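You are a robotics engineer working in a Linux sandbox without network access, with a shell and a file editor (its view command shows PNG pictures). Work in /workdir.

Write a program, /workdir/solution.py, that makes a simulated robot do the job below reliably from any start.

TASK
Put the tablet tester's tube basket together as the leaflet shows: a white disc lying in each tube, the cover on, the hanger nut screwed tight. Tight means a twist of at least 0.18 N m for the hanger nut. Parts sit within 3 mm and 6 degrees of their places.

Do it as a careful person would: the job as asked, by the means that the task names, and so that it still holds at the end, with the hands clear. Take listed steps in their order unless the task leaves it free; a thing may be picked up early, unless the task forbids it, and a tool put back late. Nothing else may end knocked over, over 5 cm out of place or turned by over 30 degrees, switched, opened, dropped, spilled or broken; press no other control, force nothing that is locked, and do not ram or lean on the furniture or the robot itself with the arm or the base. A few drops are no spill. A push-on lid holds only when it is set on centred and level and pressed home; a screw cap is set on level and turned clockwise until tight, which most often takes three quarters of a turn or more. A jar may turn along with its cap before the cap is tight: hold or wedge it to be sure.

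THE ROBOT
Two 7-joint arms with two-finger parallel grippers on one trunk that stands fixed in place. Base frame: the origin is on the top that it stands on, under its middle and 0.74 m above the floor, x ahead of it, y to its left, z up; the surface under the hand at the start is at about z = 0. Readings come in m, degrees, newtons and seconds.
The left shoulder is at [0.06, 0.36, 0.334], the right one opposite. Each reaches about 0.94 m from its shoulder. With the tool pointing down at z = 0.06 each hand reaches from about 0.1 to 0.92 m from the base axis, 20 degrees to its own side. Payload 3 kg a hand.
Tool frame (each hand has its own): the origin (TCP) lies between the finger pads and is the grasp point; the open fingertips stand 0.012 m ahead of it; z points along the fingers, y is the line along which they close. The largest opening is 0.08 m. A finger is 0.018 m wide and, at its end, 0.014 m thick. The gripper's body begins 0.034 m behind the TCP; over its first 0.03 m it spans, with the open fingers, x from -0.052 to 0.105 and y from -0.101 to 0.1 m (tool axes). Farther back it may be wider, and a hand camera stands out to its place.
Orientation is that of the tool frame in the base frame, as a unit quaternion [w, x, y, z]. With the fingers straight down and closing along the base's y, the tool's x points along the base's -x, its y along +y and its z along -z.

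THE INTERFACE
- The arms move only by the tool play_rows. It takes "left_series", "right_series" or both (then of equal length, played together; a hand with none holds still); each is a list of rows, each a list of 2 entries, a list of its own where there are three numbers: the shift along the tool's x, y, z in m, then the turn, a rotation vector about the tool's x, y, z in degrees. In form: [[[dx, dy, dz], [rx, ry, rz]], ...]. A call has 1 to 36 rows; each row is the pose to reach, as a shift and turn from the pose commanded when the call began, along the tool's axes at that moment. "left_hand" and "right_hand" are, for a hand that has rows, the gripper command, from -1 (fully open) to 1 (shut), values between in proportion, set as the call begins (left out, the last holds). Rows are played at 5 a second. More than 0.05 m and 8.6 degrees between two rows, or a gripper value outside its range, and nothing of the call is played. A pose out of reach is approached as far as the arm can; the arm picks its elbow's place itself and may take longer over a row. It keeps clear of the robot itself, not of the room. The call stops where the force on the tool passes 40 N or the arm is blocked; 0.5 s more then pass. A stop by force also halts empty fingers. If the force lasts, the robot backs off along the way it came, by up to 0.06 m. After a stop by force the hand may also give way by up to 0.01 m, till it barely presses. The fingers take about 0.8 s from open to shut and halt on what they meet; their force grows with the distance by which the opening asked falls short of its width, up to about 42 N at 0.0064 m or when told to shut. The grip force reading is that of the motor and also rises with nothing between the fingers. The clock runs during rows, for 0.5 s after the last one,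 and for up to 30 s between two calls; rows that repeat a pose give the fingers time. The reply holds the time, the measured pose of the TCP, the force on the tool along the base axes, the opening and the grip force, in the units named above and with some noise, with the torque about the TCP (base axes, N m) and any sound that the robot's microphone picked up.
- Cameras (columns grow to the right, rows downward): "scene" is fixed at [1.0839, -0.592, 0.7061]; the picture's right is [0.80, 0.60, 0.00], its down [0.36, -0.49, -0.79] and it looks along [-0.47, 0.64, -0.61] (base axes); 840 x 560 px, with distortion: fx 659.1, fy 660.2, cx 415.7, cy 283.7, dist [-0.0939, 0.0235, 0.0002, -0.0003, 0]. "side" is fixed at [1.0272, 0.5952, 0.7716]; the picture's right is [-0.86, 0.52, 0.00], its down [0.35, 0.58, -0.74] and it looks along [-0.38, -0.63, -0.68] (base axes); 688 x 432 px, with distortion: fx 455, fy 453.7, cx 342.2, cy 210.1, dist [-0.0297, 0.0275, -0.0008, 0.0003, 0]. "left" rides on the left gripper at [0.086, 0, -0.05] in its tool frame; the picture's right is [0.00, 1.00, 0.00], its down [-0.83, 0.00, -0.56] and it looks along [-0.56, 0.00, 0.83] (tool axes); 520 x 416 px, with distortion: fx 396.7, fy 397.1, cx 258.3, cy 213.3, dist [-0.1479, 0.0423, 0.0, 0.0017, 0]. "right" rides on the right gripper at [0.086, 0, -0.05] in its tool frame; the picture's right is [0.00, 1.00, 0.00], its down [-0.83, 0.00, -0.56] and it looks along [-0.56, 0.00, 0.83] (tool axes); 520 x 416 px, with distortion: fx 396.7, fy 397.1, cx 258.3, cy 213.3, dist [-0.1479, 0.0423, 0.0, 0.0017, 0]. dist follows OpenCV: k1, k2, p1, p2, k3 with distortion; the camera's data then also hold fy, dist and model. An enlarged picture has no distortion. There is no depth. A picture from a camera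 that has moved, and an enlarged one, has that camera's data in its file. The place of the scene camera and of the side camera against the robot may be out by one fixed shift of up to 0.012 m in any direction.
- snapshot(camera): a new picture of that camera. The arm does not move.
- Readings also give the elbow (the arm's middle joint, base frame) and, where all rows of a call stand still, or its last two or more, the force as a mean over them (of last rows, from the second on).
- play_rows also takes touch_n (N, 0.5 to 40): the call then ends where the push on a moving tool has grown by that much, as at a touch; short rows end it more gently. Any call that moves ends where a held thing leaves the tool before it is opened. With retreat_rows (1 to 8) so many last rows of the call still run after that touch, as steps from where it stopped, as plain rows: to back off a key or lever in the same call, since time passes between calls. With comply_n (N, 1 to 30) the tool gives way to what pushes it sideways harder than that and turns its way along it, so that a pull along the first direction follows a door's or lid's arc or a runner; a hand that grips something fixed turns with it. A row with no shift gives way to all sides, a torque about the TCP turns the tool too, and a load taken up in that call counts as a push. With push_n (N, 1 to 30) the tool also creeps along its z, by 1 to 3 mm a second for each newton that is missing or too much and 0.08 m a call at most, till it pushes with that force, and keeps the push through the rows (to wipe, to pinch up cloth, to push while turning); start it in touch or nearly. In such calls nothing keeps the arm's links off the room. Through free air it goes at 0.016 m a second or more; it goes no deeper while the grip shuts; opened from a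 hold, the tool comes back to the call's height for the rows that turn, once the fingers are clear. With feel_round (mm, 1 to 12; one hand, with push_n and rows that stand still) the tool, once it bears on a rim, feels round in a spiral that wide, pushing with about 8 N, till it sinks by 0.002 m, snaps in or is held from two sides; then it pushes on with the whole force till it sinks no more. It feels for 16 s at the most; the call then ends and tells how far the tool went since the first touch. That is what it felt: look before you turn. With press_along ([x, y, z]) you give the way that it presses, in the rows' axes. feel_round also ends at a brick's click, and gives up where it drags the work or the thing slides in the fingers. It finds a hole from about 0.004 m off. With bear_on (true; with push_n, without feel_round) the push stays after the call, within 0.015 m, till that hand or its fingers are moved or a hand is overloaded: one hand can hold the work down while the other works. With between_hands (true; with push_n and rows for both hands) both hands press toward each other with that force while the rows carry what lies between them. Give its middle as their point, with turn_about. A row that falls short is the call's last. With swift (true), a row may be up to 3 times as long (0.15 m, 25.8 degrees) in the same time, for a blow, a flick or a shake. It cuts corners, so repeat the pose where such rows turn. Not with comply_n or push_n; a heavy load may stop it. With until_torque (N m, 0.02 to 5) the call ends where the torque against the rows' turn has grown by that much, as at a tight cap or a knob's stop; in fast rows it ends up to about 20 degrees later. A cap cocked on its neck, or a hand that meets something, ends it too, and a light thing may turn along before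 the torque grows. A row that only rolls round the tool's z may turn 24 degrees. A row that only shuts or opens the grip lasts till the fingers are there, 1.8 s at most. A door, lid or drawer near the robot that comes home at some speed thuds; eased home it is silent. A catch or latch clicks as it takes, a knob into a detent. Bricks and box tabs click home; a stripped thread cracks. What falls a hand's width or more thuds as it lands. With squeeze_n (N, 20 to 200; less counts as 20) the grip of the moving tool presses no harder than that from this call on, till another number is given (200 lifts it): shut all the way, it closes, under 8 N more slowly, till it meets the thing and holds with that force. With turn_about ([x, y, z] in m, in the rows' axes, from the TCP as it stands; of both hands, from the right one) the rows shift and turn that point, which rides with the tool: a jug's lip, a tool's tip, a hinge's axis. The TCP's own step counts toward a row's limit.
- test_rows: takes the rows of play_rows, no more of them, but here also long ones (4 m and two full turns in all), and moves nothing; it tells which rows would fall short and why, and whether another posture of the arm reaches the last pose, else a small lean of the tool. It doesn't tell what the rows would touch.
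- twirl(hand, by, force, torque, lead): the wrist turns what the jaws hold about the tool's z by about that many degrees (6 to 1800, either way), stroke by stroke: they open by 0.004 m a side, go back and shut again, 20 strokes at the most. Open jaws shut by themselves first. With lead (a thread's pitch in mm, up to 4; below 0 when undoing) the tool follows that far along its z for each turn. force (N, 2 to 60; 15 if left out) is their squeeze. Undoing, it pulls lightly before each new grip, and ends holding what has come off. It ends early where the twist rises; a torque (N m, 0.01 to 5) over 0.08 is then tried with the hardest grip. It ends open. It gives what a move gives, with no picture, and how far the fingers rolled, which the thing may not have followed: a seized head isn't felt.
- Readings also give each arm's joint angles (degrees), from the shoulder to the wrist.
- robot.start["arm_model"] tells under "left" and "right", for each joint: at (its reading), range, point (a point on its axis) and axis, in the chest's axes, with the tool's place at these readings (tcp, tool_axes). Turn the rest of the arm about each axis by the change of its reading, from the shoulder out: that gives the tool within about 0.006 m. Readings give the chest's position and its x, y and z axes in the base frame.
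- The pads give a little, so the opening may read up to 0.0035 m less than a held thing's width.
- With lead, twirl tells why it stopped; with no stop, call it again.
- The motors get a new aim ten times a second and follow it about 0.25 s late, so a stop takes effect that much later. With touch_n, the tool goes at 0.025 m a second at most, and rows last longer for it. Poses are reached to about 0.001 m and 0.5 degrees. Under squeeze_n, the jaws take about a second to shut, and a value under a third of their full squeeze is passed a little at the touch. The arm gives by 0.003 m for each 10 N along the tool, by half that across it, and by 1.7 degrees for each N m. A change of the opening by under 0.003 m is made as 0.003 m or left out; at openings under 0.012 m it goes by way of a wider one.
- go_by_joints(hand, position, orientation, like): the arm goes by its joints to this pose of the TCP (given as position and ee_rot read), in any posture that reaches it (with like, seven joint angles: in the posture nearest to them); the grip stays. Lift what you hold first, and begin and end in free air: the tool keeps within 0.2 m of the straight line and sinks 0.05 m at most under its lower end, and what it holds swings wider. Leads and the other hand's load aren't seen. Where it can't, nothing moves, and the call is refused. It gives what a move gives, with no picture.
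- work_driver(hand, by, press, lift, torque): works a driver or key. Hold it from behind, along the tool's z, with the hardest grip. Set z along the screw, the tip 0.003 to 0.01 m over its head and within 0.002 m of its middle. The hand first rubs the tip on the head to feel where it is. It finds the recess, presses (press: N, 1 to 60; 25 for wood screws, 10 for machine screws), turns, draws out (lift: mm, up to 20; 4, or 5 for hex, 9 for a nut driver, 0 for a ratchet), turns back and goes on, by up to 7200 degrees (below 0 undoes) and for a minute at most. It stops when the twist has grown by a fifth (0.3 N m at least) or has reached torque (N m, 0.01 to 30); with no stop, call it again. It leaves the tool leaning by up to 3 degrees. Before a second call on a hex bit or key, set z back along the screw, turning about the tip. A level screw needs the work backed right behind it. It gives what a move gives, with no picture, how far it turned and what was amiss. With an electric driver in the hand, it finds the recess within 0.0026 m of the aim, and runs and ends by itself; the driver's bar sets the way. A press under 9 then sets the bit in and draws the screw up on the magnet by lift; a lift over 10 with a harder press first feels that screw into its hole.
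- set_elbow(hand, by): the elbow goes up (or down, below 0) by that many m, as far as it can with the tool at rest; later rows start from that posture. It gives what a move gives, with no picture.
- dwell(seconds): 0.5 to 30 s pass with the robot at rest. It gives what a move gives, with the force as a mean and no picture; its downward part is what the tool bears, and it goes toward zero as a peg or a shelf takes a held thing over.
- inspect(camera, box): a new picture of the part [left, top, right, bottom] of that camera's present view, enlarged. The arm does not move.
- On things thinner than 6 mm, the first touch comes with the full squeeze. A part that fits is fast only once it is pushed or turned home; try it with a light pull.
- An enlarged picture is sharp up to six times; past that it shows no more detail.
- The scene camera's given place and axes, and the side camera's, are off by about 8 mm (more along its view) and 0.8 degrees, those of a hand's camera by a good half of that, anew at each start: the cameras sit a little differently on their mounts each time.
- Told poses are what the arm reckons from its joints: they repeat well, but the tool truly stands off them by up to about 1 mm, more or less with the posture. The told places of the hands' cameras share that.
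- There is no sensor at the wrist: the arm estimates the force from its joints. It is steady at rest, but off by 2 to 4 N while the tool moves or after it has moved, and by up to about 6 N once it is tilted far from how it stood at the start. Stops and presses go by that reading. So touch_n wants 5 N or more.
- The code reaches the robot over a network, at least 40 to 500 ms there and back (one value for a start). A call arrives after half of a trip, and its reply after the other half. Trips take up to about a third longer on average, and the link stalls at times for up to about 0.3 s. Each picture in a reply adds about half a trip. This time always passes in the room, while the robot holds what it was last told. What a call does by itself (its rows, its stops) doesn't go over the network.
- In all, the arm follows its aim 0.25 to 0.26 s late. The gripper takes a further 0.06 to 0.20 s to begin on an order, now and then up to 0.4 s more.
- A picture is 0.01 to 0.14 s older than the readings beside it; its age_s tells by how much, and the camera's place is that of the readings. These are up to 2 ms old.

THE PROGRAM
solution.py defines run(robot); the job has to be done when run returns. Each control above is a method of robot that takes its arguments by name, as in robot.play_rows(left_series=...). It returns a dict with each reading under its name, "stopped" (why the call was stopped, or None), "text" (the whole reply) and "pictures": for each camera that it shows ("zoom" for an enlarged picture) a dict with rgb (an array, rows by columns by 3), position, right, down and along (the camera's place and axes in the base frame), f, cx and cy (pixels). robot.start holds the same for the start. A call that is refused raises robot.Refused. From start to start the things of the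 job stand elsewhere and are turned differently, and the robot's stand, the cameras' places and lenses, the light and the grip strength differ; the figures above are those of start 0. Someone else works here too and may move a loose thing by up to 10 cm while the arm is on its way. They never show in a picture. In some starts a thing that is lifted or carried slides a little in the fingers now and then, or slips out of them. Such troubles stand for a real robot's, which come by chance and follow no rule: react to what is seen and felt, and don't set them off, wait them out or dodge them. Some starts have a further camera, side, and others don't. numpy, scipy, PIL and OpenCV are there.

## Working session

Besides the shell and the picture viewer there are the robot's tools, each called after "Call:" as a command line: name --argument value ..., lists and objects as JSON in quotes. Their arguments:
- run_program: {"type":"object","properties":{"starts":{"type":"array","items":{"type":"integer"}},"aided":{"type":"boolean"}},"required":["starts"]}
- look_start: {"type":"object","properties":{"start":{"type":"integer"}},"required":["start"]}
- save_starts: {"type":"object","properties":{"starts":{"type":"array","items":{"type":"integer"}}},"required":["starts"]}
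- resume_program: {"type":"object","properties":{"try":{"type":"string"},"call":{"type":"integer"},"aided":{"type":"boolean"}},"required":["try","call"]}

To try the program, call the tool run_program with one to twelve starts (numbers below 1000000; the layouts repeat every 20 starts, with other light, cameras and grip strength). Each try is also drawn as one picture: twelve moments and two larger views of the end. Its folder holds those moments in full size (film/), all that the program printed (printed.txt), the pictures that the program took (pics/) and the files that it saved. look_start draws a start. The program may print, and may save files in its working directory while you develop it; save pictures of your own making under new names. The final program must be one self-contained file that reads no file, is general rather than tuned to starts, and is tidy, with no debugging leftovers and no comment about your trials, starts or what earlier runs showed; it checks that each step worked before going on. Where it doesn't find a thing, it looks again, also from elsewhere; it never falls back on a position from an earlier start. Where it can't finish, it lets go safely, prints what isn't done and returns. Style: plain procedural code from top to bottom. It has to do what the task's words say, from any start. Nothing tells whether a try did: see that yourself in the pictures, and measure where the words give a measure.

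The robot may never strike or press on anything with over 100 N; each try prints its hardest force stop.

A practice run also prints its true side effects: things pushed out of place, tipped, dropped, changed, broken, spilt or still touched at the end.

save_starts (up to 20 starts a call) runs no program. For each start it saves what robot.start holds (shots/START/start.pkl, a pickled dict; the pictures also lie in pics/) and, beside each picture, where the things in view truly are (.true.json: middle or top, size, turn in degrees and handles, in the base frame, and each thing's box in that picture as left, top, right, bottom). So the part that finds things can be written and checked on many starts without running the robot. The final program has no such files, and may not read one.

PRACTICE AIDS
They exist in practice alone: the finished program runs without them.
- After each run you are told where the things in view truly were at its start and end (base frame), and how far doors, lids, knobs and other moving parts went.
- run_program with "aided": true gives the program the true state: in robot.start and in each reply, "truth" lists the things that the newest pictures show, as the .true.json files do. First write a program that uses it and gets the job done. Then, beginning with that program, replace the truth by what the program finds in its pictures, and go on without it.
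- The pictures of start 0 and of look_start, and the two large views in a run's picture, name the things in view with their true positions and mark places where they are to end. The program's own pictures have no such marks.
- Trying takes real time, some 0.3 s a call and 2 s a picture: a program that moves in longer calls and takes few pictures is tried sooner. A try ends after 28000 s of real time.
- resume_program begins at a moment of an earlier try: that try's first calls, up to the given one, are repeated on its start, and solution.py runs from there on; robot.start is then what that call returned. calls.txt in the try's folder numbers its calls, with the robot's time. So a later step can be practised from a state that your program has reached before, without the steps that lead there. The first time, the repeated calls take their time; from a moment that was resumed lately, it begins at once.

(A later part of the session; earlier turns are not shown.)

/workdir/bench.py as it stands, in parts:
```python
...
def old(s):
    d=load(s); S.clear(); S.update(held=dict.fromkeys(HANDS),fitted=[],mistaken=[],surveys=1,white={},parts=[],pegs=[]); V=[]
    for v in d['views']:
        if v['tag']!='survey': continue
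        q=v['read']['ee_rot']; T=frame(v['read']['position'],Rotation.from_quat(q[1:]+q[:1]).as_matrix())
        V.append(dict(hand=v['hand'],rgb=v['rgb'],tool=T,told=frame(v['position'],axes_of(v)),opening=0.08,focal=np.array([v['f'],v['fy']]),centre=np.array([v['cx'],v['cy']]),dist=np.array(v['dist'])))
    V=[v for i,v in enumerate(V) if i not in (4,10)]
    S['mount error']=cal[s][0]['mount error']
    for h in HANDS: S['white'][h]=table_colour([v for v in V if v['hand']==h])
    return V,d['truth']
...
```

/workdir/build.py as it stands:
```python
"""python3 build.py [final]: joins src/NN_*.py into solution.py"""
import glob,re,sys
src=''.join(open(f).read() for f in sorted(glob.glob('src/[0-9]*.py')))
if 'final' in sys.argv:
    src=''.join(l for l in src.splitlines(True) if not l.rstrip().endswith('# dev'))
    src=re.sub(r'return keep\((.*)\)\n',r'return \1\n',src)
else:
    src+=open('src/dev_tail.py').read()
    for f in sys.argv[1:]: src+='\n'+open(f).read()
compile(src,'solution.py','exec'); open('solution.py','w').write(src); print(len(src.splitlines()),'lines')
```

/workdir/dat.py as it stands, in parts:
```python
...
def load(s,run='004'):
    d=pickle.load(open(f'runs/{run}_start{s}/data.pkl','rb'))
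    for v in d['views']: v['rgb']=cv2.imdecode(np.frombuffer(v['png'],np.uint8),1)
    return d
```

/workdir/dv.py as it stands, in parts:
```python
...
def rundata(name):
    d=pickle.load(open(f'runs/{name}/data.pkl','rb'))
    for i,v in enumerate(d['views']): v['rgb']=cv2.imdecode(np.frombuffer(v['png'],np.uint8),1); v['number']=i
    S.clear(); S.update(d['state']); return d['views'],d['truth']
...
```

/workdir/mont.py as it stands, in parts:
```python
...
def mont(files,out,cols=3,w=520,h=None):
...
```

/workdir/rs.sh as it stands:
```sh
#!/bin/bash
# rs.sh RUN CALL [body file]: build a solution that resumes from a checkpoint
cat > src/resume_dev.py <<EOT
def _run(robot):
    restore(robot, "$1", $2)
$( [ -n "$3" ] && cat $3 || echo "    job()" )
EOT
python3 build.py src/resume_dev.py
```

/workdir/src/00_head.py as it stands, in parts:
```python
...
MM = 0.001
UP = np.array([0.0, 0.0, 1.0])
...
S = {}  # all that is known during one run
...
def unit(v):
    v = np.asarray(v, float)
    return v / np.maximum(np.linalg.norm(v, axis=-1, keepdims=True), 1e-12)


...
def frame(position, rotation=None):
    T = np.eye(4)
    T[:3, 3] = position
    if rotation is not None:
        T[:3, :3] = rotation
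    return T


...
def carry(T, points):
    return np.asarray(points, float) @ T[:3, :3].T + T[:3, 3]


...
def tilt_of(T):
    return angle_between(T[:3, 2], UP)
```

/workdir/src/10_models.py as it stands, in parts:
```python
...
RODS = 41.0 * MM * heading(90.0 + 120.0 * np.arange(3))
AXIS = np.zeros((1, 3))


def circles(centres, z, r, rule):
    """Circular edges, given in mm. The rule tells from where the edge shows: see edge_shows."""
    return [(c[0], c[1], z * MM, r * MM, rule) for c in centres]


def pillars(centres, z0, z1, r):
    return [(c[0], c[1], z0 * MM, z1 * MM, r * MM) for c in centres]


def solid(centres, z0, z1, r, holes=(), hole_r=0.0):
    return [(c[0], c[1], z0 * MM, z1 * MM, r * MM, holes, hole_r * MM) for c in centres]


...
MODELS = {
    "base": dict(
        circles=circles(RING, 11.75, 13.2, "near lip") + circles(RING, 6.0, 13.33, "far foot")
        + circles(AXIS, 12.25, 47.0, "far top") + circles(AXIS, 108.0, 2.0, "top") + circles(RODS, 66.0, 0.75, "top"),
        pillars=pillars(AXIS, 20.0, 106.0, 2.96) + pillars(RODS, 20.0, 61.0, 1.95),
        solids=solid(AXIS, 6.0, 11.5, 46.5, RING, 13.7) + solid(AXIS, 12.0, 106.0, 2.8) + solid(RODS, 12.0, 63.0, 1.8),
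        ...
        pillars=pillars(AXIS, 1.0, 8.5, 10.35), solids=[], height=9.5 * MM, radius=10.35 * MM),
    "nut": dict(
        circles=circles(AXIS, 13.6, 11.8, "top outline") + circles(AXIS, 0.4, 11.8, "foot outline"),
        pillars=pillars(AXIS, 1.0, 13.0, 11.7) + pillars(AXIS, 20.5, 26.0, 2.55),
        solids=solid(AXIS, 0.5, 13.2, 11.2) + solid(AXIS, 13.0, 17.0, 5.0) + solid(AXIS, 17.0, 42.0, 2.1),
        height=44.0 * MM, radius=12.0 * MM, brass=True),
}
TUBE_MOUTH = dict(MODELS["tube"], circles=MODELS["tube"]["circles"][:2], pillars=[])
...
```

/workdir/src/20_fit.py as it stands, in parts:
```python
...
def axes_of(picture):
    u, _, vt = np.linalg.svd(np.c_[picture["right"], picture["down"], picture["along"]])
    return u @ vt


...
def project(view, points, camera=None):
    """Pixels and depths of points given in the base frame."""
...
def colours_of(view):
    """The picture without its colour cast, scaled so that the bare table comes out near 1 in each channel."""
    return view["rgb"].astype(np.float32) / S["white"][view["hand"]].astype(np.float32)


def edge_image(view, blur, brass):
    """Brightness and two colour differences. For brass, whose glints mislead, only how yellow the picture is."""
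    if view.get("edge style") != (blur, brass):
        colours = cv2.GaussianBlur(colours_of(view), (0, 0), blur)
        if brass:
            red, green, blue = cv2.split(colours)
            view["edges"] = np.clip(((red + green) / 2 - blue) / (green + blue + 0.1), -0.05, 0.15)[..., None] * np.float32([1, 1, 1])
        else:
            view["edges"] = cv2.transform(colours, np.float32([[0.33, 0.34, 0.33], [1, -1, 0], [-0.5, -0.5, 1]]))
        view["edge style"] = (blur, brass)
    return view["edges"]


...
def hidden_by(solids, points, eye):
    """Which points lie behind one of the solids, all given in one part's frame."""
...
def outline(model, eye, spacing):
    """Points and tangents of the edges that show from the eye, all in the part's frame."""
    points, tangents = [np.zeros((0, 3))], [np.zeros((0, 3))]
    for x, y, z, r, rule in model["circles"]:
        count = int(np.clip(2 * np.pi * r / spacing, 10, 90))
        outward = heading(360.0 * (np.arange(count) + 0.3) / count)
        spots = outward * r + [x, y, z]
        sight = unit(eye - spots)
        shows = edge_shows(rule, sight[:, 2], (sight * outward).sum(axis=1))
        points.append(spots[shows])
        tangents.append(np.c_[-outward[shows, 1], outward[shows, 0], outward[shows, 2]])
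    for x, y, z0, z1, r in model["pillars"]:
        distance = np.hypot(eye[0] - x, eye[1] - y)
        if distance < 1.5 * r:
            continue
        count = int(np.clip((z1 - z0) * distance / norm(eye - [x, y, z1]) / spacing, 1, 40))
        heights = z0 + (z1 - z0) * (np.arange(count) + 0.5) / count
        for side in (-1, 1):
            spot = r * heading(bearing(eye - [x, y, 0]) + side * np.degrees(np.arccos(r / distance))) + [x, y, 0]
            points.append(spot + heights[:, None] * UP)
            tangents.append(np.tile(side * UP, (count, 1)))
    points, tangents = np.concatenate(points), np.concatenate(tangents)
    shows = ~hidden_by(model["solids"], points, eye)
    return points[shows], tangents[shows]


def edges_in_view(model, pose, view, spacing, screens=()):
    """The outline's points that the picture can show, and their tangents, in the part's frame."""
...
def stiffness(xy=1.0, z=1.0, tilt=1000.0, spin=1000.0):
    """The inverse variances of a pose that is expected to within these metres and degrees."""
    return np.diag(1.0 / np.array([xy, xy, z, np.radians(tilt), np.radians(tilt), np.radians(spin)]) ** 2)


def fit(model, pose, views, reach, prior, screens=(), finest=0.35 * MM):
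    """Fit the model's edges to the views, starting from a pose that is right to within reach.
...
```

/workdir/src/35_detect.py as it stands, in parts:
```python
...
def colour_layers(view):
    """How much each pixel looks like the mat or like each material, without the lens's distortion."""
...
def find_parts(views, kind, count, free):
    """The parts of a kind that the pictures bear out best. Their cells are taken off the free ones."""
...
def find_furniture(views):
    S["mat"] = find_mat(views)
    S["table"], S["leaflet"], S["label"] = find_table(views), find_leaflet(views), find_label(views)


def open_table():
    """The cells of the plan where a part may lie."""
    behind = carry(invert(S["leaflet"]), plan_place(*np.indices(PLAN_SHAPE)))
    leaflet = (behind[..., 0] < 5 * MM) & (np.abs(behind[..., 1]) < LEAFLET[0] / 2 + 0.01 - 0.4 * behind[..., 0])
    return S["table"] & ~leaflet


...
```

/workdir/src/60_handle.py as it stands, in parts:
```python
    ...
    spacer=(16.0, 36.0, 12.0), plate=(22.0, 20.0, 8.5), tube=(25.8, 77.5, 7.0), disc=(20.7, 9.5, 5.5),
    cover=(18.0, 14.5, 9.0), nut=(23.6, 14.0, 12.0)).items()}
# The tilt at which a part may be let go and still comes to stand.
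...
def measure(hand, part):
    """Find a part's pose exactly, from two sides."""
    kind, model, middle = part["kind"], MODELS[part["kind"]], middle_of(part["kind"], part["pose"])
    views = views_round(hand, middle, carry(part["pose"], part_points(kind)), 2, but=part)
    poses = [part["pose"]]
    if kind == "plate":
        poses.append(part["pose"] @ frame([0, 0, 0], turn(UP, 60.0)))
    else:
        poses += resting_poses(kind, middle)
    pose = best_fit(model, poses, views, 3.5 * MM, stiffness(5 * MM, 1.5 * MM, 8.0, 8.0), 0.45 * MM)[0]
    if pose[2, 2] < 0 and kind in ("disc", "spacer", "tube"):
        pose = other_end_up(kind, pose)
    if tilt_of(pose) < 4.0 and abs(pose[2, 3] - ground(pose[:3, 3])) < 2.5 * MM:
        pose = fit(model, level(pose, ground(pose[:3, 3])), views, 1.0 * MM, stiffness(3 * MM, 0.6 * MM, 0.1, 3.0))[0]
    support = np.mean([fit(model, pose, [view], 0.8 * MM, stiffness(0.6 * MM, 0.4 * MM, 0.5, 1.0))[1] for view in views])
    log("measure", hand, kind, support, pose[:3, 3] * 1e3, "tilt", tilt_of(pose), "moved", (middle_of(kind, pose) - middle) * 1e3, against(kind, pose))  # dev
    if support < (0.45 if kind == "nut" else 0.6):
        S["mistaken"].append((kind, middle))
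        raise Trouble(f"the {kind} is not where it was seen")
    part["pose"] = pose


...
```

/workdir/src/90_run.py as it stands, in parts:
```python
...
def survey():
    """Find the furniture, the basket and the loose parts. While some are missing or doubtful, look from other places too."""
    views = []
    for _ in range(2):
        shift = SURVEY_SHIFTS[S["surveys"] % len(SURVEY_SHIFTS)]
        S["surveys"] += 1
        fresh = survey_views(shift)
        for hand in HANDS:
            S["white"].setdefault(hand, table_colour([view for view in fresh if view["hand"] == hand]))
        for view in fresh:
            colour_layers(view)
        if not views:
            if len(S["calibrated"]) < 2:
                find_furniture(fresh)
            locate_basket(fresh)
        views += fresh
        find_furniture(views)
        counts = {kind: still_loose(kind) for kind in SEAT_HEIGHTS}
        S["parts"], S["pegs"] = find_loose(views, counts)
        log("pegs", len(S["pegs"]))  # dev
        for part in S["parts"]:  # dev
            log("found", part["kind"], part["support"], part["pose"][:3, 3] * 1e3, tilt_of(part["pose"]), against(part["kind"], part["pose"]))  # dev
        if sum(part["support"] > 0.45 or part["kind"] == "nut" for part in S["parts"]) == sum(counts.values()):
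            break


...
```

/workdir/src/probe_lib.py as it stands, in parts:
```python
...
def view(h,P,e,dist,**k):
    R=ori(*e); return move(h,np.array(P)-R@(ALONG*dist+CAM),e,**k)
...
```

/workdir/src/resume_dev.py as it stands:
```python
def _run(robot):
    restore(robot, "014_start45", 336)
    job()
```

View /workdir/v/a.png

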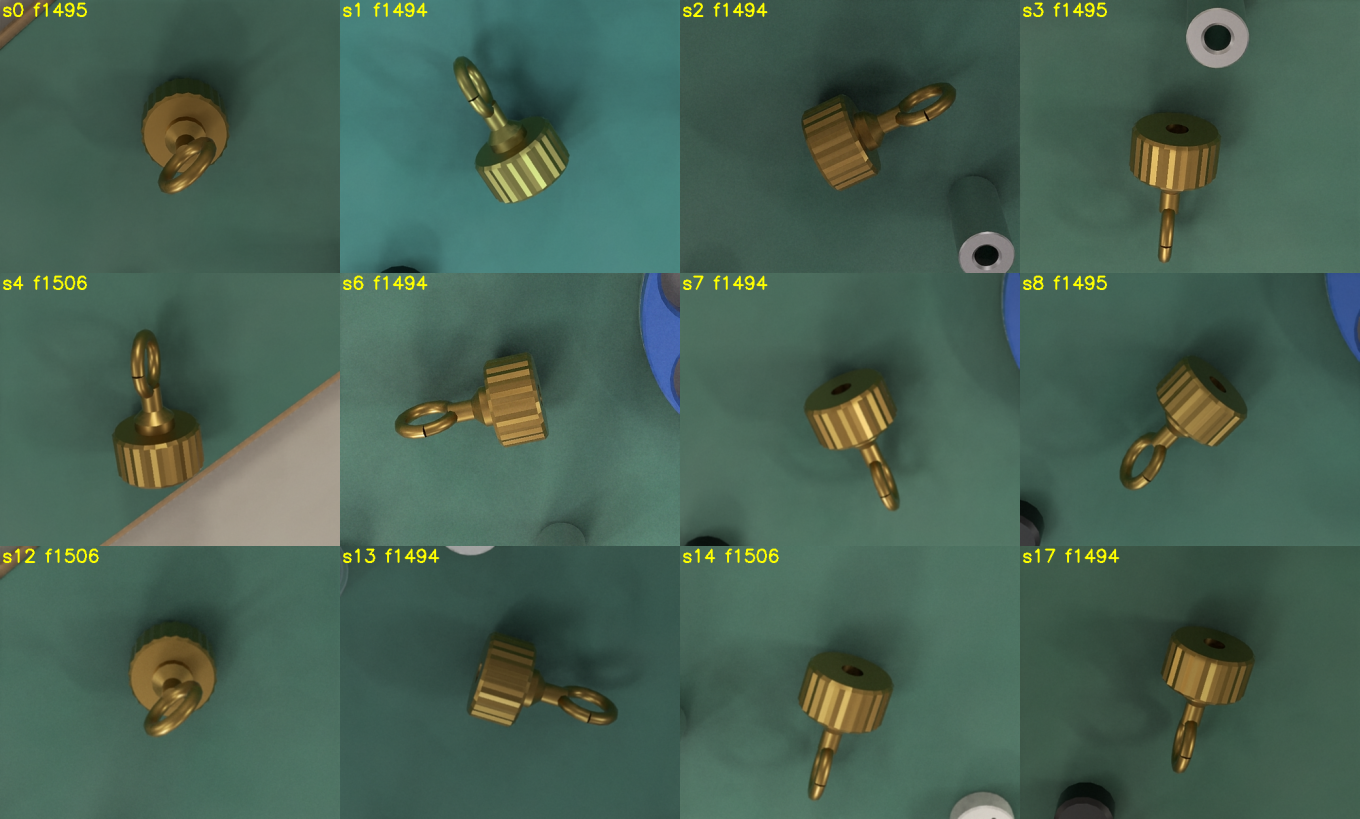

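```bash
cd /workdir && cat > t14.py <<'EOF'
from bench import *
def nutm(r,h):
    return dict(circles=circles(AXIS,h-.4,r,"top outline")+circles(AXIS,.4,r,"foot outline"),pillars=pillars(AXIS,1.,h-1,r-.1)+pillars(AXIS,h+6.5,h+12,2.55),
     solids=solid(AXIS,.5,h-.8,r-.6)+solid(AXIS,h-1,h+3,5.)+solid(AXIS,h+3,42.,2.1),height=.044,radius=r*MM,brass=True)
def scan(views,pose):
    out=[]
    for r in np.arange(10.8,13.7,0.25):
        for h in (14,):
            p,s=fit(nutm(r,h),pose,views,2*MM,stiffness(4*MM,2*MM,5,8))
            p,s=fit(nutm(r,h),p,views,1*MM,stiffness(4*MM,2*MM,5,8))
            out.append((s,r,h,p))
    s,r,h,p=max(out,key=lambda o:o[0])
    hs=[(fit(nutm(r,h),p,views,1*MM,stiffness(4*MM,2*MM,5,8))[1],h) for h in np.arange(12,17,.5)]
    return 'r %.2f s %.2f h %.1f (%.2f) z %.1f tilt %.0f '%(r,s,max(hs)[1],max(hs)[0],p[2,3]*1e3,tilt_of(p))+' '.join('%.0f'%(o[0]*100) for o in out)
def go(s):
    V,T=old(s)
    for v in V: colour_layers(v)
    find_furniture(V); nut=find_parts(V,'nut',1,open_table())
    if not nut: return '%d none'%s
    d=load(s); W=[]
    for v in d['views']:
        if isinstance(v['tag'],tuple) and 'nut' in str(v['tag'][0]):
            q=v['read']['ee_rot']; Tt=frame(v['read']['position'],Rotation.from_quat(q[1:]+q[:1]).as_matrix())
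            W.append(dict(hand=v['hand'],rgb=v['rgb'],tool=Tt,told=frame(v['position'],axes_of(v)),opening=0.08,focal=np.array([v['f'],v['f']]),centre=np.array([v['cx'],v['cy']]),dist=np.zeros(5)))
    return '%d n%d '%(s,len(W))+scan(W,nut[0]['pose'])
if __name__=='__main__':
    from multiprocessing import Pool
    with Pool(2) as P: print('\n'.join(P.map(go,STARTS,1)))
    V,T=rundata('015_start45'); print(scan([V[12],V[13]],V[12]['fits'][0]['start']))
EOF
OMP_NUM_THREADS=1 python3 t14.py
```

```text
0 n3 r 12.80 s 0.70 h 13.0 (0.82) z 10.2 tilt 2 25 27 28 31 35 41 57 66 70 46 34 29
1 n3 r 12.55 s 0.61 h 13.5 (0.62) z 21.9 tilt 88 40 40 37 40 48 56 56 61 53 49 44 37
2 n3 r 13.05 s 0.58 h 14.0 (0.58) z 21.7 tilt 89 35 37 40 41 45 47 48 52 55 58 47 45
3 n3 r 13.05 s 0.50 h 14.0 (0.49) z 22.1 tilt 90 36 35 40 40 41 49 50 49 44 50 39 39
4 n3 r 12.30 s 0.54 h 14.0 (0.53) z 21.5 tilt 88 39 37 38 38 44 47 54 52 50 51 44 45
6 n3 r 12.05 s 0.52 h 14.0 (0.52) z 21.4 tilt 87 41 41 44 46 44 52 48 51 48 50 46 43
7 n3 r 12.30 s 0.52 h 14.0 (0.52) z 22.4 tilt 92 26 32 36 41 42 48 52 50 48 45 41 36
8 n3 r 13.05 s 0.55 h 13.5 (0.60) z 21.4 tilt 89 37 39 36 41 45 49 50 54 53 55 43 41
12 n3 r 12.80 s 0.71 h 13.0 (0.88) z 9.9 tilt 1 24 17 28 28 32 34 50 69 71 45 33 30
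13 n3 r 13.05 s 0.51 h 14.5 (0.53) z 21.2 tilt 88 27 24 24 26 30 37 41 44 45 51 44 40
14 n3 r 13.05 s 0.50 h 13.5 (0.53) z 21.6 tilt 89 42 39 40 42 43 40 41 46 49 50 41 38
17 n3 r 13.05 s 0.56 h 14.0 (0.57) z 20.6 tilt 88 36 41 46 37 40 45 46 52 51 56 46 44
r 12.55 s 0.72 h 13.5 (0.72) z 8.8 tilt 1 22 17 31 36 34 41 52 72 56 49 35 29
```

```bash
cd /workdir && cat > t15.py <<'EOF'
from bench import *
import os
def data(s):
    V,T=old(s)
    for v in V: colour_layers(v)
    find_furniture(V); nut=find_parts(V,'nut',1,open_table())
    d=load(s); W=[]
    for v in d['views']:
        if isinstance(v['tag'],tuple) and 'nut' in str(v['tag'][0]):
            q=v['read']['ee_rot']; Tt=frame(v['read']['position'],Rotation.from_quat(q[1:]+q[:1]).as_matrix())
            W.append(dict(hand=v['hand'],rgb=v['rgb'],tool=Tt,told=frame(v['position'],axes_of(v)),opening=0.08,focal=np.array([v['f'],v['f']]),centre=np.array([v['cx'],v['cy']]),dist=np.zeros(5)))
    return dict(W=W,pose=nut[0]['pose'],S={k:S[k] for k in ('white','mount error','mat')})
if not os.path.exists('nuts.pkl'):
    from multiprocessing import Pool
    with Pool(2) as P: pickle.dump(dict(zip(STARTS,P.map(data,STARTS,1))),open('nuts.pkl','wb'))
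N=pickle.load(open('nuts.pkl','rb'))
if __name__=='__main__':
  ims=[]
  for s in (0,3,6,13):
    S.update(N[s]['S']); W=N[s]['W']; m=MODELS['nut']
    p,sup=fit(m,N[s]['pose'],W,3*MM,stiffness(4*MM,2*MM,5,8))
    v=W[0]; p,sup=fit(m,p,[v],1*MM,stiffness(1*MM,1*MM,1,8))
    c=project(v,carry(p,[0,0,0.016]))[0].round().astype(int)
    e=edge_image(v,1.0,True); e=np.clip((e+0.05)*1200,0,255).astype(np.uint8)
    for im in (v['rgb'][...,::-1].copy(),e):
        im=cv2.resize(im,None,fx=2,fy=2,interpolation=cv2.INTER_CUBIC)
        for u in project(v,carry(p,edges_in_view(m,p,v,0.0012)[0]))[0]: cv2.circle(im,tuple(int(round(a)) for a in (u+.5)*2-.5),1,(0,0,255),-1)
        im=im[max(0,2*c[1]-220):2*c[1]+220,max(0,2*c[0]-220):2*c[0]+220].copy(); cv2.putText(im,'%d %.2f'%(s,sup),(3,20),0,.7,(0,255,255),2); ims.append(cv2.resize(im,(440,440)))
  mont(ims,'v/a.png',4,400)
EOF
python3 - <<'EOF'
p='/workdir/src/10_models.py'
s=open(p).read()
a=s.index('    "nut": dict('); b=s.index('}\nTUBE')
s=s[:a]+'''    "nut": dict(
        circles=circles(AXIS, 13.5, 12.7, "top outline") + circles(AXIS, 0.5, 12.7, "foot outline"),
        pillars=pillars(AXIS, 1.0, 13.0, 12.85) + pillars(AXIS, 20.5, 26.0, 2.55),
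        solids=solid(AXIS, 0.5, 13.2, 12.0) + solid(AXIS, 13.0, 17.0, 5.0) + solid(AXIS, 17.0, 42.0, 2.1),
        height=44.0 * MM, radius=12.9 * MM, brass=True),
'''+s[b:]
open(p,'w').write(s)
EOF
OMP_NUM_THREADS=1 python3 t15.py
```

```text
(no output)
```

View /workdir/v/a.png

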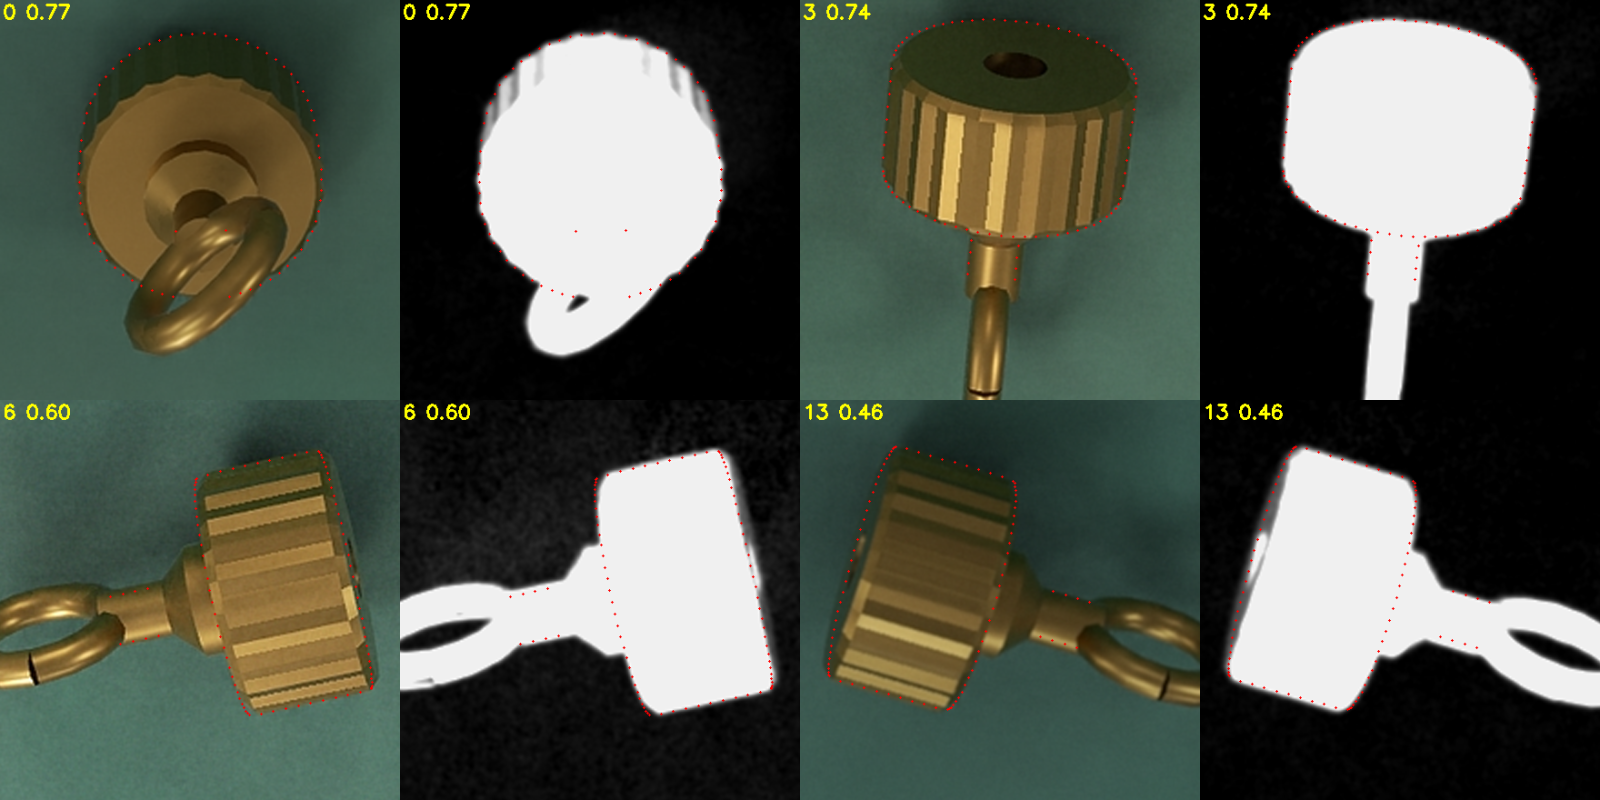

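```bash
cd /workdir && python3 - <<'EOF'
def sub(path, old, new, count=1):
    s=open(path).read(); assert s.count(old)>=1, (path, old[:60]); open(path,'w').write(s.replace(old,new,count))
p='src/20_fit.py'
sub(p,'''        colours = cv2.GaussianBlur(colours_of(view), (0, 0), blur)
        if brass:
            red, green, blue = cv2.split(colours)
            view["edges"] = np.clip(((red + green) / 2 - blue) / (green + blue + 0.1), -0.05, 0.15)[..., None] * np.float32([1, 1, 1])
        else:
            view["edges"] = cv2.transform(colours, np.float32([[0.33, 0.34, 0.33], [1, -1, 0], [-0.5, -0.5, 1]]))
        view["edge style"] = (blur, brass)
''','''        layers = cv2.transform(colours_of(view), np.float32([[0.33, 0.34, 0.33], [1, -1, 0], [-0.5, -0.5, 1]]))
        if brass:
            layers = cv2.merge([np.clip(-layers[..., 2] / (2 * layers[..., 0] + 0.1), -0.05, 0.17)] * 3)
        view["edges"], view["edge style"] = cv2.GaussianBlur(layers, (0, 0), blur), (blur, brass)
''')
sub(p,'''    shows = ~hidden_by(model["solids"], points, eye)
''','''    shows = ~hidden_by(model["solids"], points, eye)
    if model.get("brass"):
        shows &= ~hidden_by(model["solids"], points, 2 * points - eye)
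''')
EOF
cat > t14.py <<'EOF'
from t15 import *
def nutm(r=12.6,z0=.4,z1=13.6,rp=12.8,rs=2.6,rc=5.7,zc=15.5):
    return dict(circles=circles(AXIS,z1,r,"top outline")+circles(AXIS,z0,r,"foot outline"),pillars=pillars(AXIS,1.5,12.5,rp)+pillars(AXIS,20.,25.5,rs),
     solids=solid(AXIS,.6,13.3,11.9)+solid(AXIS,13,18,6.)+solid(AXIS,18,28.,2.2)+solid(AXIS,29,43,5.5),height=.044,radius=r*MM,brass=True)
P={}
for s in STARTS:
    S.update(N[s]['S']); p=fit(nutm(),N[s]['pose'],N[s]['W'],3*MM,stiffness(4*MM,2*MM,5,8))[0]
    P[s]=[fit(nutm(),p,[v],1*MM,stiffness(.6*MM,.4*MM,.5,1))[0] for v in N[s]['W']]
def score(m):
    o=[]
    for s in STARTS:
        S.update(N[s]['S']); o.append(np.mean([fit(m,p,[v],.5*MM,stiffness(.6*MM,.4*MM,.5,1))[1] for p,v in zip(P[s],N[s]['W'])]))
    return np.array(o)
k=dict(r=12.6,z0=.4,z1=13.6,rp=12.8,rs=2.6)
for it in range(2):
  for n in k:
    c=[(score(nutm(**{**k,n:k[n]+d})).mean(),round(k[n]+d,2)) for d in (-.3,-.15,0,.15,.3)]
    k[n]=max(c)[1]
  print(k,score(nutm(**k)).round(2))
EOF
OMP_NUM_THREADS=1 python3 t14.py
```

```text
{'r': 12.45, 'z0': 0.55, 'z1': 13.75, 'rp': 12.95, 'rs': 2.9} [0.64 0.86 0.81 0.73 0.81 0.84 0.83 0.78 0.65 0.76 0.8  0.79]
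{'r': 12.45, 'z0': 0.85, 'z1': 13.9, 'rp': 12.95, 'rs': 2.9} [0.64 0.94 0.85 0.71 0.89 0.85 0.93 0.87 0.63 0.9  0.85 0.9 ]
```

```bash
cd /workdir && python3 - <<'EOF'
def sub(path, old, new, count=1):
    s=open(path).read(); assert s.count(old)>=1, (path, old[:60]); open(path,'w').write(s.replace(old,new,count))
p='src/20_fit.py'
sub(p,'''        points.append(spots[shows])
        tangents.append(np.c_[-outward[shows, 1], outward[shows, 0], outward[shows, 2]])
''','''        along = np.cross(UP, outward)
        if rule.endswith("outline"):
            across = unit(np.cross(along, sight))
            bulge = outward + (UP if rule == "top outline" else -UP)
            spots = spots + ROUNDING * across * np.sign((across * bulge).sum(axis=1, keepdims=True))
        points.append(spots[shows])
        tangents.append(along[shows])
''')
sub('src/10_models.py','AXIS = np.zeros((1, 3))\n','AXIS = np.zeros((1, 3))\nROUNDING = 1.2 * MM                                      # the radius of the nut\'s edges\n')
EOF
sed -i 's/^k=dict.*/k=dict(r=11.6,z0=1.4,z1=12.7,rp=12.95,rs=2.9)/; s/def nutm(r=12.6,z0=.4,z1=13.6,rp=12.8,rs=2.6/def nutm(r=11.6,z0=1.4,z1=12.7,rp=12.95,rs=2.9/' t14.py; OMP_NUM_THREADS=1 python3 t14.py
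```

```text
{'r': 11.6, 'z0': 1.25, 'z1': 12.7, 'rp': 12.95, 'rs': 3.05} [0.94 0.98 0.9  0.97 0.95 0.96 0.9  0.9  0.94 0.85 0.9  0.89]
{'r': 11.6, 'z0': 1.25, 'z1': 12.7, 'rp': 12.95, 'rs': 3.05} [0.94 0.98 0.9  0.97 0.95 0.96 0.9  0.9  0.94 0.85 0.9  0.89]
```

```bash
cd /workdir && python3 - <<'EOF'
def sub(path, old, new, count=1):
    s=open(path).read(); assert s.count(old)>=1, (path, old[:60]); open(path,'w').write(s.replace(old,new,count))
p='src/10_models.py'
s=open(p).read()
a=s.index('    "nut": dict('); b=s.index('}\nTUBE')
s=s[:a]+'''    "nut": dict(
        circles=circles(AXIS, 12.7, 11.6, "top outline") + circles(AXIS, 1.25, 11.6, "foot outline"),
        pillars=pillars(AXIS, 1.5, 12.5, 12.95) + pillars(AXIS, 20.0, 25.5, 3.0),
        solids=solid(AXIS, 0.6, 13.3, 11.9) + solid(AXIS, 13.0, 18.0, 6.0) + solid(AXIS, 18.0, 28.0, 2.2)
        + solid(AXIS, 29.0, 43.0, 5.5),
        height=44.0 * MM, radius=12.9 * MM, brass=True),
'''+s[b:]
open(p,'w').write(s)
sub('src/60_handle.py','nut=(23.6, 14.0, 12.0)','nut=(25.8, 14.0, 12.0)')
sub('src/60_handle.py','if support < (0.45 if kind == "nut" else 0.6):','if support < 0.6:')
sub('src/90_run.py','part["support"] > 0.45 or part["kind"] == "nut"','part["support"] > 0.45')
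EOF
python3 build.py; OMP_NUM_THREADS=1 python3 bench.py old 013_start25 014_start45 '005*' | sed -E 's/ pegs 6//' | cut -c1-170
```

```text
1868 linesmultiprocessing.pool.RemoteTraceback: 
"""
Traceback (most recent call last):
  File "/workdir/bench.py", line 41, in one
    V,T=old(name) if isinstance(name,int) else new(name)
                                               ~~~^^^^^^
  File "/workdir/bench.py", line 17, in new
    V,T=rundata(name); S.update(held=dict.fromkeys(HANDS),fitted=[],mistaken=[],surveys=1,parts=[],pegs=[]); return V[:12],V[0]['truth'] and T or T
        ~~~~~~~^^^^^^
  File "/workdir/dv.py", line 7, in rundata
    d=pickle.load(open(f'runs/{name}/data.pkl','rb'))
                  ~~~~^^^^^^^^^^^^^^^^^^^^^^^^^^^^^^
FileNotFoundError: [Errno 2] No such file or directory: 'runs/005_start23/data.pkl'
"""

The above exception was the direct cause of the following exception:

Traceback (most recent call last):
  File "/workdir/bench.py", line 54, in <module>
    with Pool(2) as P: R=P.map(one,names,1)
                         ~~~~~^^^^^^^^^^^^^
FileNotFoundError: [Errno 2] No such file or directory: 'runs/005_start23/data.pkl'
```

```bash
cd /workdir && OMP_NUM_THREADS=1 python3 bench.py old 013_start25 014_start45 2>&1 | sed -E 's/ pegs 6//' | cut -c1-150; grep -E "^(1|336|337|376) " runs/015_start45/calls.txt; ./rs.sh 015_start45 376
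```

```text
0 5s base e8 pegs 5 | pl 0.89 | co 0.92 x0.11 | nu 0.92 t0 | tu 0.47 x0.25 | sp 0.71 x0.26 | di 0.59 x0.37
1 6s base e3 | pl 0.82 | co 0.77 x0.23 | nu 0.66 t89 | tu 0.40 0.34(!e4 t0 @716,25) x0.26 | sp 0.54 x0.30 | di 0.63 x0.41
2 5s base e4 | pl 0.84 | co 0.93 x0.13 | nu 0.81 t90 | tu 0.51 x0.30 | sp 0.73 x0.30 | di 0.66 x0.48
3 6s base e9 | pl 0.73 | co 0.78 x0.09 | nu 0.80 t89 | tu 0.62 x0.39 | sp 0.71 x0.28 | di 0.53 0.70(!e10 t0 @722,71) x0.40 MISS(721,75 t0)
4 6s base e4 | pl 0.82 | co 0.90 | nu 0.91 t90 | tu 0.55 x0.32 | sp 0.69 x0.23 | di 0.73 x0.37
6 5s base e5 | pl 0.79 | co 0.92 x0.15 | nu 0.82 t89 | tu 0.59 x0.35 | sp 0.73 x0.30 | di 0.75 x0.42
7 5s base e6 | pl 0.89 | co 0.86 x0.03 | nu 0.71 t90 | tu 0.52 x0.35 | sp 0.65 x0.26 | di 0.76 x0.37
8 5s base e3 | pl 0.75 | co 0.89 x0.17 | nu 0.78 t90 | tu 0.40 x0.30 | sp 0.70 x0.28 | di 0.75 x0.35
12 5s base e3 | pl 0.84 | co 0.88 x0.12 | nu 0.86 t0 | tu 0.62 x0.27 | sp 0.64 x0.27 | di 0.74 x0.36
13 5s base e5 | pl 0.80 | co 0.72 | nu 0.72 t90 | tu 0.62 0.33(!e8 t12 @354,-135) x0.28 | sp 0.55 x0.30 | di 0.52 x0.45
14 5s base e4 | pl 0.91 | co 0.80 x0.07 | nu 0.82 t90 | tu 0.62 x0.29 | sp 0.63 x0.29 | di 0.57 0.76(!e10 t0 @713,96) x0.34 MISS(712,98 t0)
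17 5s base e7 | pl 0.64 | co 0.82 x0.26 | nu 0.71 t89 | tu 0.59 0.41(!e32 t1 @673,-408) x0.40 MISS(766,-101 t90) | sp 0.68 x0.36 | di 0.73 0.53(!e4 t4
013_start25 6s base e10 | pl 0.63 | co 0.90 x0.20 | nu 0.73 t0 | tu 0.52 x0.42 | sp 0.47 x0.23 | di 0.59 x0.38
014_start45 6s base e4 | pl 0.76 | co 0.91 x0.14 | nu 0.96 t0 | tu 0.54 x0.32 | sp 0.70 x0.26 | di 0.76 x0.29
1 3.0 s play_rows
336 551.9 s inspect
337 556.2 s play_rows
376 616.1 s inspect
1872 lines
```

Call:
resume_program --try "015_start45" --call 376 --aided true

```text
start 45: the program ran to its end; ended at 940 s after 204 calls; force stops 0; side effects: none; picture: runs/016_start45/film.png
truly, at the start (base frame, m): basket base middle [0.579, -0.011, 0.063], turned 7.0 degrees; basket spacer middle [0.656, 0.009, 0.027], turned -165.0 degrees; basket guide plate middle [0.684, 0.175, 0.019], turned 138.0 degrees; basket tube middle [0.703, -0.26, 0.048], turned 16.0 degrees; basket disc middle [0.598, 0.356, 0.014], turned -89.0 degrees; basket tube middle [0.664, -0.116, 0.048], turned 90.0 degrees; basket disc middle [0.646, 0.08, 0.014], turned -53.0 degrees; basket tube middle [0.461, -0.031, 0.048], turned -18.0 degrees; basket disc middle [0.72, 0.3, 0.014], turned 145.0 degrees; basket tube middle [0.462, -0.32, 0.048], turned 98.0 degrees; basket disc middle [0.63, 0.27, 0.014], turned -86.0 degrees; basket tube middle [0.564, -0.106, 0.048], turned -62.0 degrees; basket disc middle [0.503, 0.082, 0.014], turned 101.0 degrees; basket tube middle [0.704, 0.043, 0.048], turned -136.0 degrees; basket disc middle [0.488, 0.38, 0.014], turned -146.0 degrees; basket cover middle [0.464, 0.267, 0.016], turned 67.0 degrees
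truly, at the end (base frame, m): basket base middle [0.579, -0.011, 0.063], turned 8.0 degrees; basket spacer middle [0.579, -0.011, 0.04], turned -112.0 degrees; basket guide plate middle [0.579, -0.011, 0.068], turned 128.0 degrees; basket tube middle [0.598, -0.036, 0.054], turned 69.0 degrees; basket disc middle [0.56, 0.013, 0.02], turned -93.0 degrees; basket tube middle [0.61, -0.007, 0.054], turned 68.0 degrees; basket disc middle [0.591, 0.017, 0.02], turned -46.0 degrees; basket tube middle [0.591, 0.018, 0.054], turned 35.0 degrees; basket disc middle [0.568, -0.04, 0.02], turned 153.0 degrees; basket tube middle [0.549, -0.015, 0.054], turned 91.0 degrees; basket disc middle [0.611, -0.007, 0.02], turned -108.0 degrees; basket tube middle [0.56, 0.013, 0.054], turned -100.0 degrees; basket tube middle [0.568, -0.04, 0.054], turned -143.0 degrees; basket disc middle [0.599, -0.036, 0.02], turned -141.0 degrees; basket cover middle [0.58, -0.011, 0.1], turned 75.0 degrees; hanger nut middle [0.5, -0.075, 0.031], turned 90.0 degrees
At the nut: no hand can get at the nut.
At the nut: no hand can get at the nut.
At the nut: no hand can get at the nut.
At the nut: no hand can get at the nut.
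At the nut: no hand can get at the nut.
At the nut: no hand can get at the nut.
Not done: nut.
```

```bash
cd /workdir; head -c 900 all_truth.txt; ls shots | tr '\n' ' '; python3 - <<'EOF'
import json,glob,numpy as np
f=sorted(glob.glob('/workdir/shots/1/pics/*.true.json')); print(f); d=json.load(open(f[0])); print(type(d)); print(json.dumps(d)[:900])
EOF
```

```text
--- 0 ['scene', 'right', 'left', 'side'] [0.579, 0.2399, 0.3556] [0.5527, -0.2961, 0.352] [0.0, 0.0001, 0.3339] [0.06, 0.36, 0.0] {'scene': ((560, 840, 3), 659.1), 'right': ((416, 520, 3), 396.7), 'left': ((416, 520, 3), 396.7), 'side': ((432, 688, 3), 455.0)}
   scene [ 1.0839 -0.592   0.7061] side [1.0272 0.5952 0.7716]
    base [0.566, -0.021, 0.063] [0.094, 0.094, 0.108] 91.0 0 [0.009, 0.117] 
    cover [0.524, 0.1, 0.016] [0.09, 0.09, 0.014] 86.0 0 [0.009, 0.024] 
    disc [0.464, 0.247, 0.014] [0.021, 0.021, 0.01] -143.0 0 [0.009, 0.019] 
    disc [0.563, 0.208, 0.014] [0.021, 0.021, 0.01] 15.0 0 [0.009, 0.019] 
    disc [0.635, 0.369, 0.01] [0.021, 0.021, 0.01] 1.0 90 [-0.004, 0.025] 
    disc [0.651, 0.288, 0.014] [0.021, 0.021, 0.01] -35.0 0 [0.009, 0.019] 
    disc [0.704, -0.039, 0.014] [0.021, 0.021, 0.01] -147.0 0 [0.009, 0.019] 
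    disc [0.71, 0.226, 0.014] [0.021, 0.021, 0 1 10 11 12 13 14 15 16 17 18 19 2 3 4 5 6 7 8 9 ['/workdir/shots/1/pics/000_left.true.json', '/workdir/shots/1/pics/000_right.true.json', '/workdir/shots/1/pics/000_scene.true.json', '/workdir/shots/1/pics/000_side.true.json']
<class 'dict'>
{"time_s": 0.0, "things": [{"name": "basket base", "centre": [0.504, 0.013, 0.063], "size": [0.094, 0.094, 0.108], "yaw": 158.0, "tilt": 0, "foot_top_z": [0.009, 0.117], "box": [-14, -8, 101, 117]}, {"name": "basket spacer", "centre": [0.597, -0.021, 0.027], "size": [0.016, 0.016, 0.036], "yaw": 61.0, "tilt": 0, "foot_top_z": [0.009, 0.045], "box": [14, 134, 47, 166]}, {"name": "basket guide plate", "centre": [0.684, 0.157, 0.018], "size": [0.094, 0.094, 0.02], "yaw": 159.0, "tilt": 10, "foot_top_z": [-0.002, 0.038], "box": [176, 178, 265, 244]}, {"name": "basket tube", "centre": [0.408, -0.268, 0.048], "size": [0.026, 0.026, 0.078], "yaw": 97.0, "tilt": 0, "foot_top_z": [0.009, 0.087]}, {"name": "basket disc", "centre": [0.544, 0.222, 0.014], "size": [0.021, 0.021, 0.01], "yaw": 160.0, "tilt": 0, "foot_top_z": [0.009, 0.019], "box": [275, 71, 299, 98]}, {"name": "basket tube", "centre":
```

```bash
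cd /workdir && python3 - <<'EOF'
import json,glob,numpy as np,collections,pickle
R={'base':47,'guide plate':47,'cover':45,'tube':13,'disc':10.4,'spacer':8,'nut':13}
gaps=collections.defaultdict(list); L={}
for s in range(20):
    T={}
    for f in glob.glob(f'shots/{s}/pics/*.true.json'):
        for t in json.load(open(f))['things']: T[(t['name'],tuple(t['centre']))]=t
    T=list(T.values()); L[s]=T
    for t in T: t['k']=t['name'].split(' ',1)[1]
    b=[t for t in T if t['k']=='base'][0]
    d=sorted((round(np.hypot(*(np.array(t['centre'])-b['centre'])[:2])*1e3),t['k'][:2],t['tilt']) for t in T if t is not b)
    print(s,len(T),b['centre'][:2],d[:4], 'x',min(t['centre'][0] for t in T),max(t['centre'][0] for t in T),'y',min(t['centre'][1] for t in T),max(t['centre'][1] for t in T))
    for i,a in enumerate(T):
        for c in T[:i]:
            gaps[tuple(sorted((a['k'][:2],c['k'][:2])))].append(np.hypot(*(np.array(a['centre'])-c['centre'])[:2])*1e3)
print({k:np.sort(v)[:3].round().astype(int).tolist() for k,v in gaps.items()})
pickle.dump(L,open('layouts.pkl','wb'))
N=pickle.load(open('nuts.pkl','rb'))
for s,n in N.items():
    b=[t for t in L[s] if t['k']=='base'][0]; p=n['pose']; m=p[:3,3]+0.022*p[:3,2]
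    print(s,'nut',sorted((round(np.hypot(*(np.array(t['centre'])-m)[:2])*1e3),t['k'][:2]) for t in L[s])[:2],'base',round(np.hypot(*(np.array(b['centre'])-m)[:2])*1e3),end='; ')
EOF
```

```text
0 16 [0.566, -0.021] [(89, 'sp', 0), (128, 'co', 0), (139, 'di', 0), (184, 'tu', 0)] x 0.396 0.721 y -0.332 0.369
1 16 [0.504, 0.013] [(99, 'sp', 0), (143, 'di', 0), (172, 'co', 0), (190, 'tu', 0)] x 0.336 0.716 y -0.398 0.411
2 16 [0.601, 0.09] [(96, 'sp', 0), (125, 'di', 0), (162, 'gu', 9), (165, 'tu', 0)] x 0.404 0.736 y -0.285 0.464
3 16 [0.672, -0.025] [(111, 'di', 0), (139, 'gu', 0), (142, 'sp', 0), (148, 'tu', 0)] x 0.426 0.721 y -0.402 0.35
4 16 [0.576, 0.028] [(81, 'sp', 0), (127, 'gu', 10), (133, 'di', 0), (136, 'tu', 0)] x 0.404 0.694 y -0.302 0.366
5 16 [0.579, -0.011] [(80, 'sp', 0), (96, 'tu', 0), (113, 'di', 0), (120, 'di', 0)] x 0.461 0.72 y -0.32 0.38
6 16 [0.57, 0.071] [(108, 'sp', 0), (118, 'tu', 0), (123, 'co', 0), (170, 'gu', 11)] x 0.44 0.731 y -0.352 0.441
7 16 [0.565, 0.031] [(98, 'sp', 0), (102, 'di', 0), (131, 'di', 39), (180, 'di', 0)] x 0.438 0.727 y -0.315 0.412
8 16 [0.568, -0.029] [(88, 'di', 0), (92, 'sp', 0), (133, 'gu', 0), (136, 'tu', 0)] x 0.45 0.715 y -0.448 0.361
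9 16 [0.555, -0.02] [(90, 'sp', 0), (107, 'tu', 0), (122, 'di', 0), (125, 'di', 0)] x 0.437 0.737 y -0.398 0.324
10 16 [0.665, -0.076] [(91, 'sp', 0), (122, 'tu', 0), (169, 'tu', 0), (182, 'gu', 0)] x 0.463 0.715 y -0.379 0.347
11 16 [0.595, 0.034] [(96, 'sp', 0), (113, 'di', 0), (122, 'gu', 0), (183, 'tu', 0)] x 0.401 0.697 y -0.344 0.428
12 16 [0.565, 0.025] [(97, 'di', 0), (125, 'sp', 0), (136, 'di', 40), (152, 'di', 0)] x 0.439 0.743 y -0.334 0.411
13 16 [0.604, -0.049] [(111, 'sp', 0), (153, 'gu', 0), (182, 'di', 0), (193, 'tu', 0)] x 0.357 0.654 y -0.382 0.311
14 16 [0.496, -0.03] [(125, 'sp', 0), (127, 'di', 0), (140, 'co', 11), (178, 'tu', 0)] x 0.44 0.732 y -0.394 0.345
15 16 [0.512, -0.101] [(77, 'sp', 0), (141, 'tu', 0), (143, 'di', 0), (148, 'di', 0)] x 0.352 0.678 y -0.391 0.293
16 16 [0.486, 0.031] [(110, 'di', 0), (121, 'tu', 0), (181, 'tu', 0), (187, 'gu', 0)] x 0.406 0.69 y -0.305 0.37
17 16 [0.565, -0.06] [(73, 'sp', 0), (126, 'co', 0), (132, 'di', 43), (132, 'gu', 0)] x 0.439 0.766 y -0.44 0.263
18 16 [0.589, 0.021] [(104, 'sp', 0), (130, 'di', 0), (136, 'di', 0), (166, 'tu', 0)] x 0.435 0.717 y -0.408 0.339
19 16 [0.558, -0.026] [(77, 'sp', 0), (96, 'di', 0), (139, 'gu', 0), (145, 'co', 0)] x 0.449 0.703 y -0.345 0.333
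{('ba', 'sp'): [73, 77, 77], ('ba', 'gu'): [122, 127, 132], ('gu', 'sp'): [92, 104, 115], ('ba', 'tu'): [96, 107, 118], ('sp', 'tu'): [59, 59, 62], ('gu', 'tu'): [95, 109, 132], ('ba', 'di'): [88, 96, 97], ('di', 'sp'): [72, 92, 108], ('di', 'gu'): [74, 86, 88], ('di', 'tu'): [52, 53, 69], ('tu', 'tu'): [52, 54, 54], ('di', 'di'): [41, 47, 48], ('ba', 'co'): [123, 126, 128], ('co', 'sp'): [168, 190, 193], ('co', 'gu'): [130, 144, 147], ('co', 'tu'): [135, 135, 159], ('co', 'di'): [86, 92, 94]}
0 nut [(81, 'sp'), (95, 'tu')] base 120; 1 nut [(70, 'sp'), (104, 'ba')] base 104; 2 nut [(42, 'sp'), (118, 'ba')] base 118; 3 nut [(59, 'sp'), (92, 'tu')] base 142; 4 nut [(125, 'ba'), (152, 'sp')] base 125; 6 nut [(62, 'sp'), (94, 'tu')] base 103; 7 nut [(98, 'ba'), (151, 'tu')] base 98; 8 nut [(90, 'tu'), (107, 'ba')] base 107; 12 nut [(79, 'di'), (120, 'ba')] base 120; 13 nut [(55, 'di'), (79, 'tu')] base 127; 14 nut [(54, 'sp'), (61, 'di')] base 142; 17 nut [(82, 'tu'), (105, 'tu')] base 144; 
```

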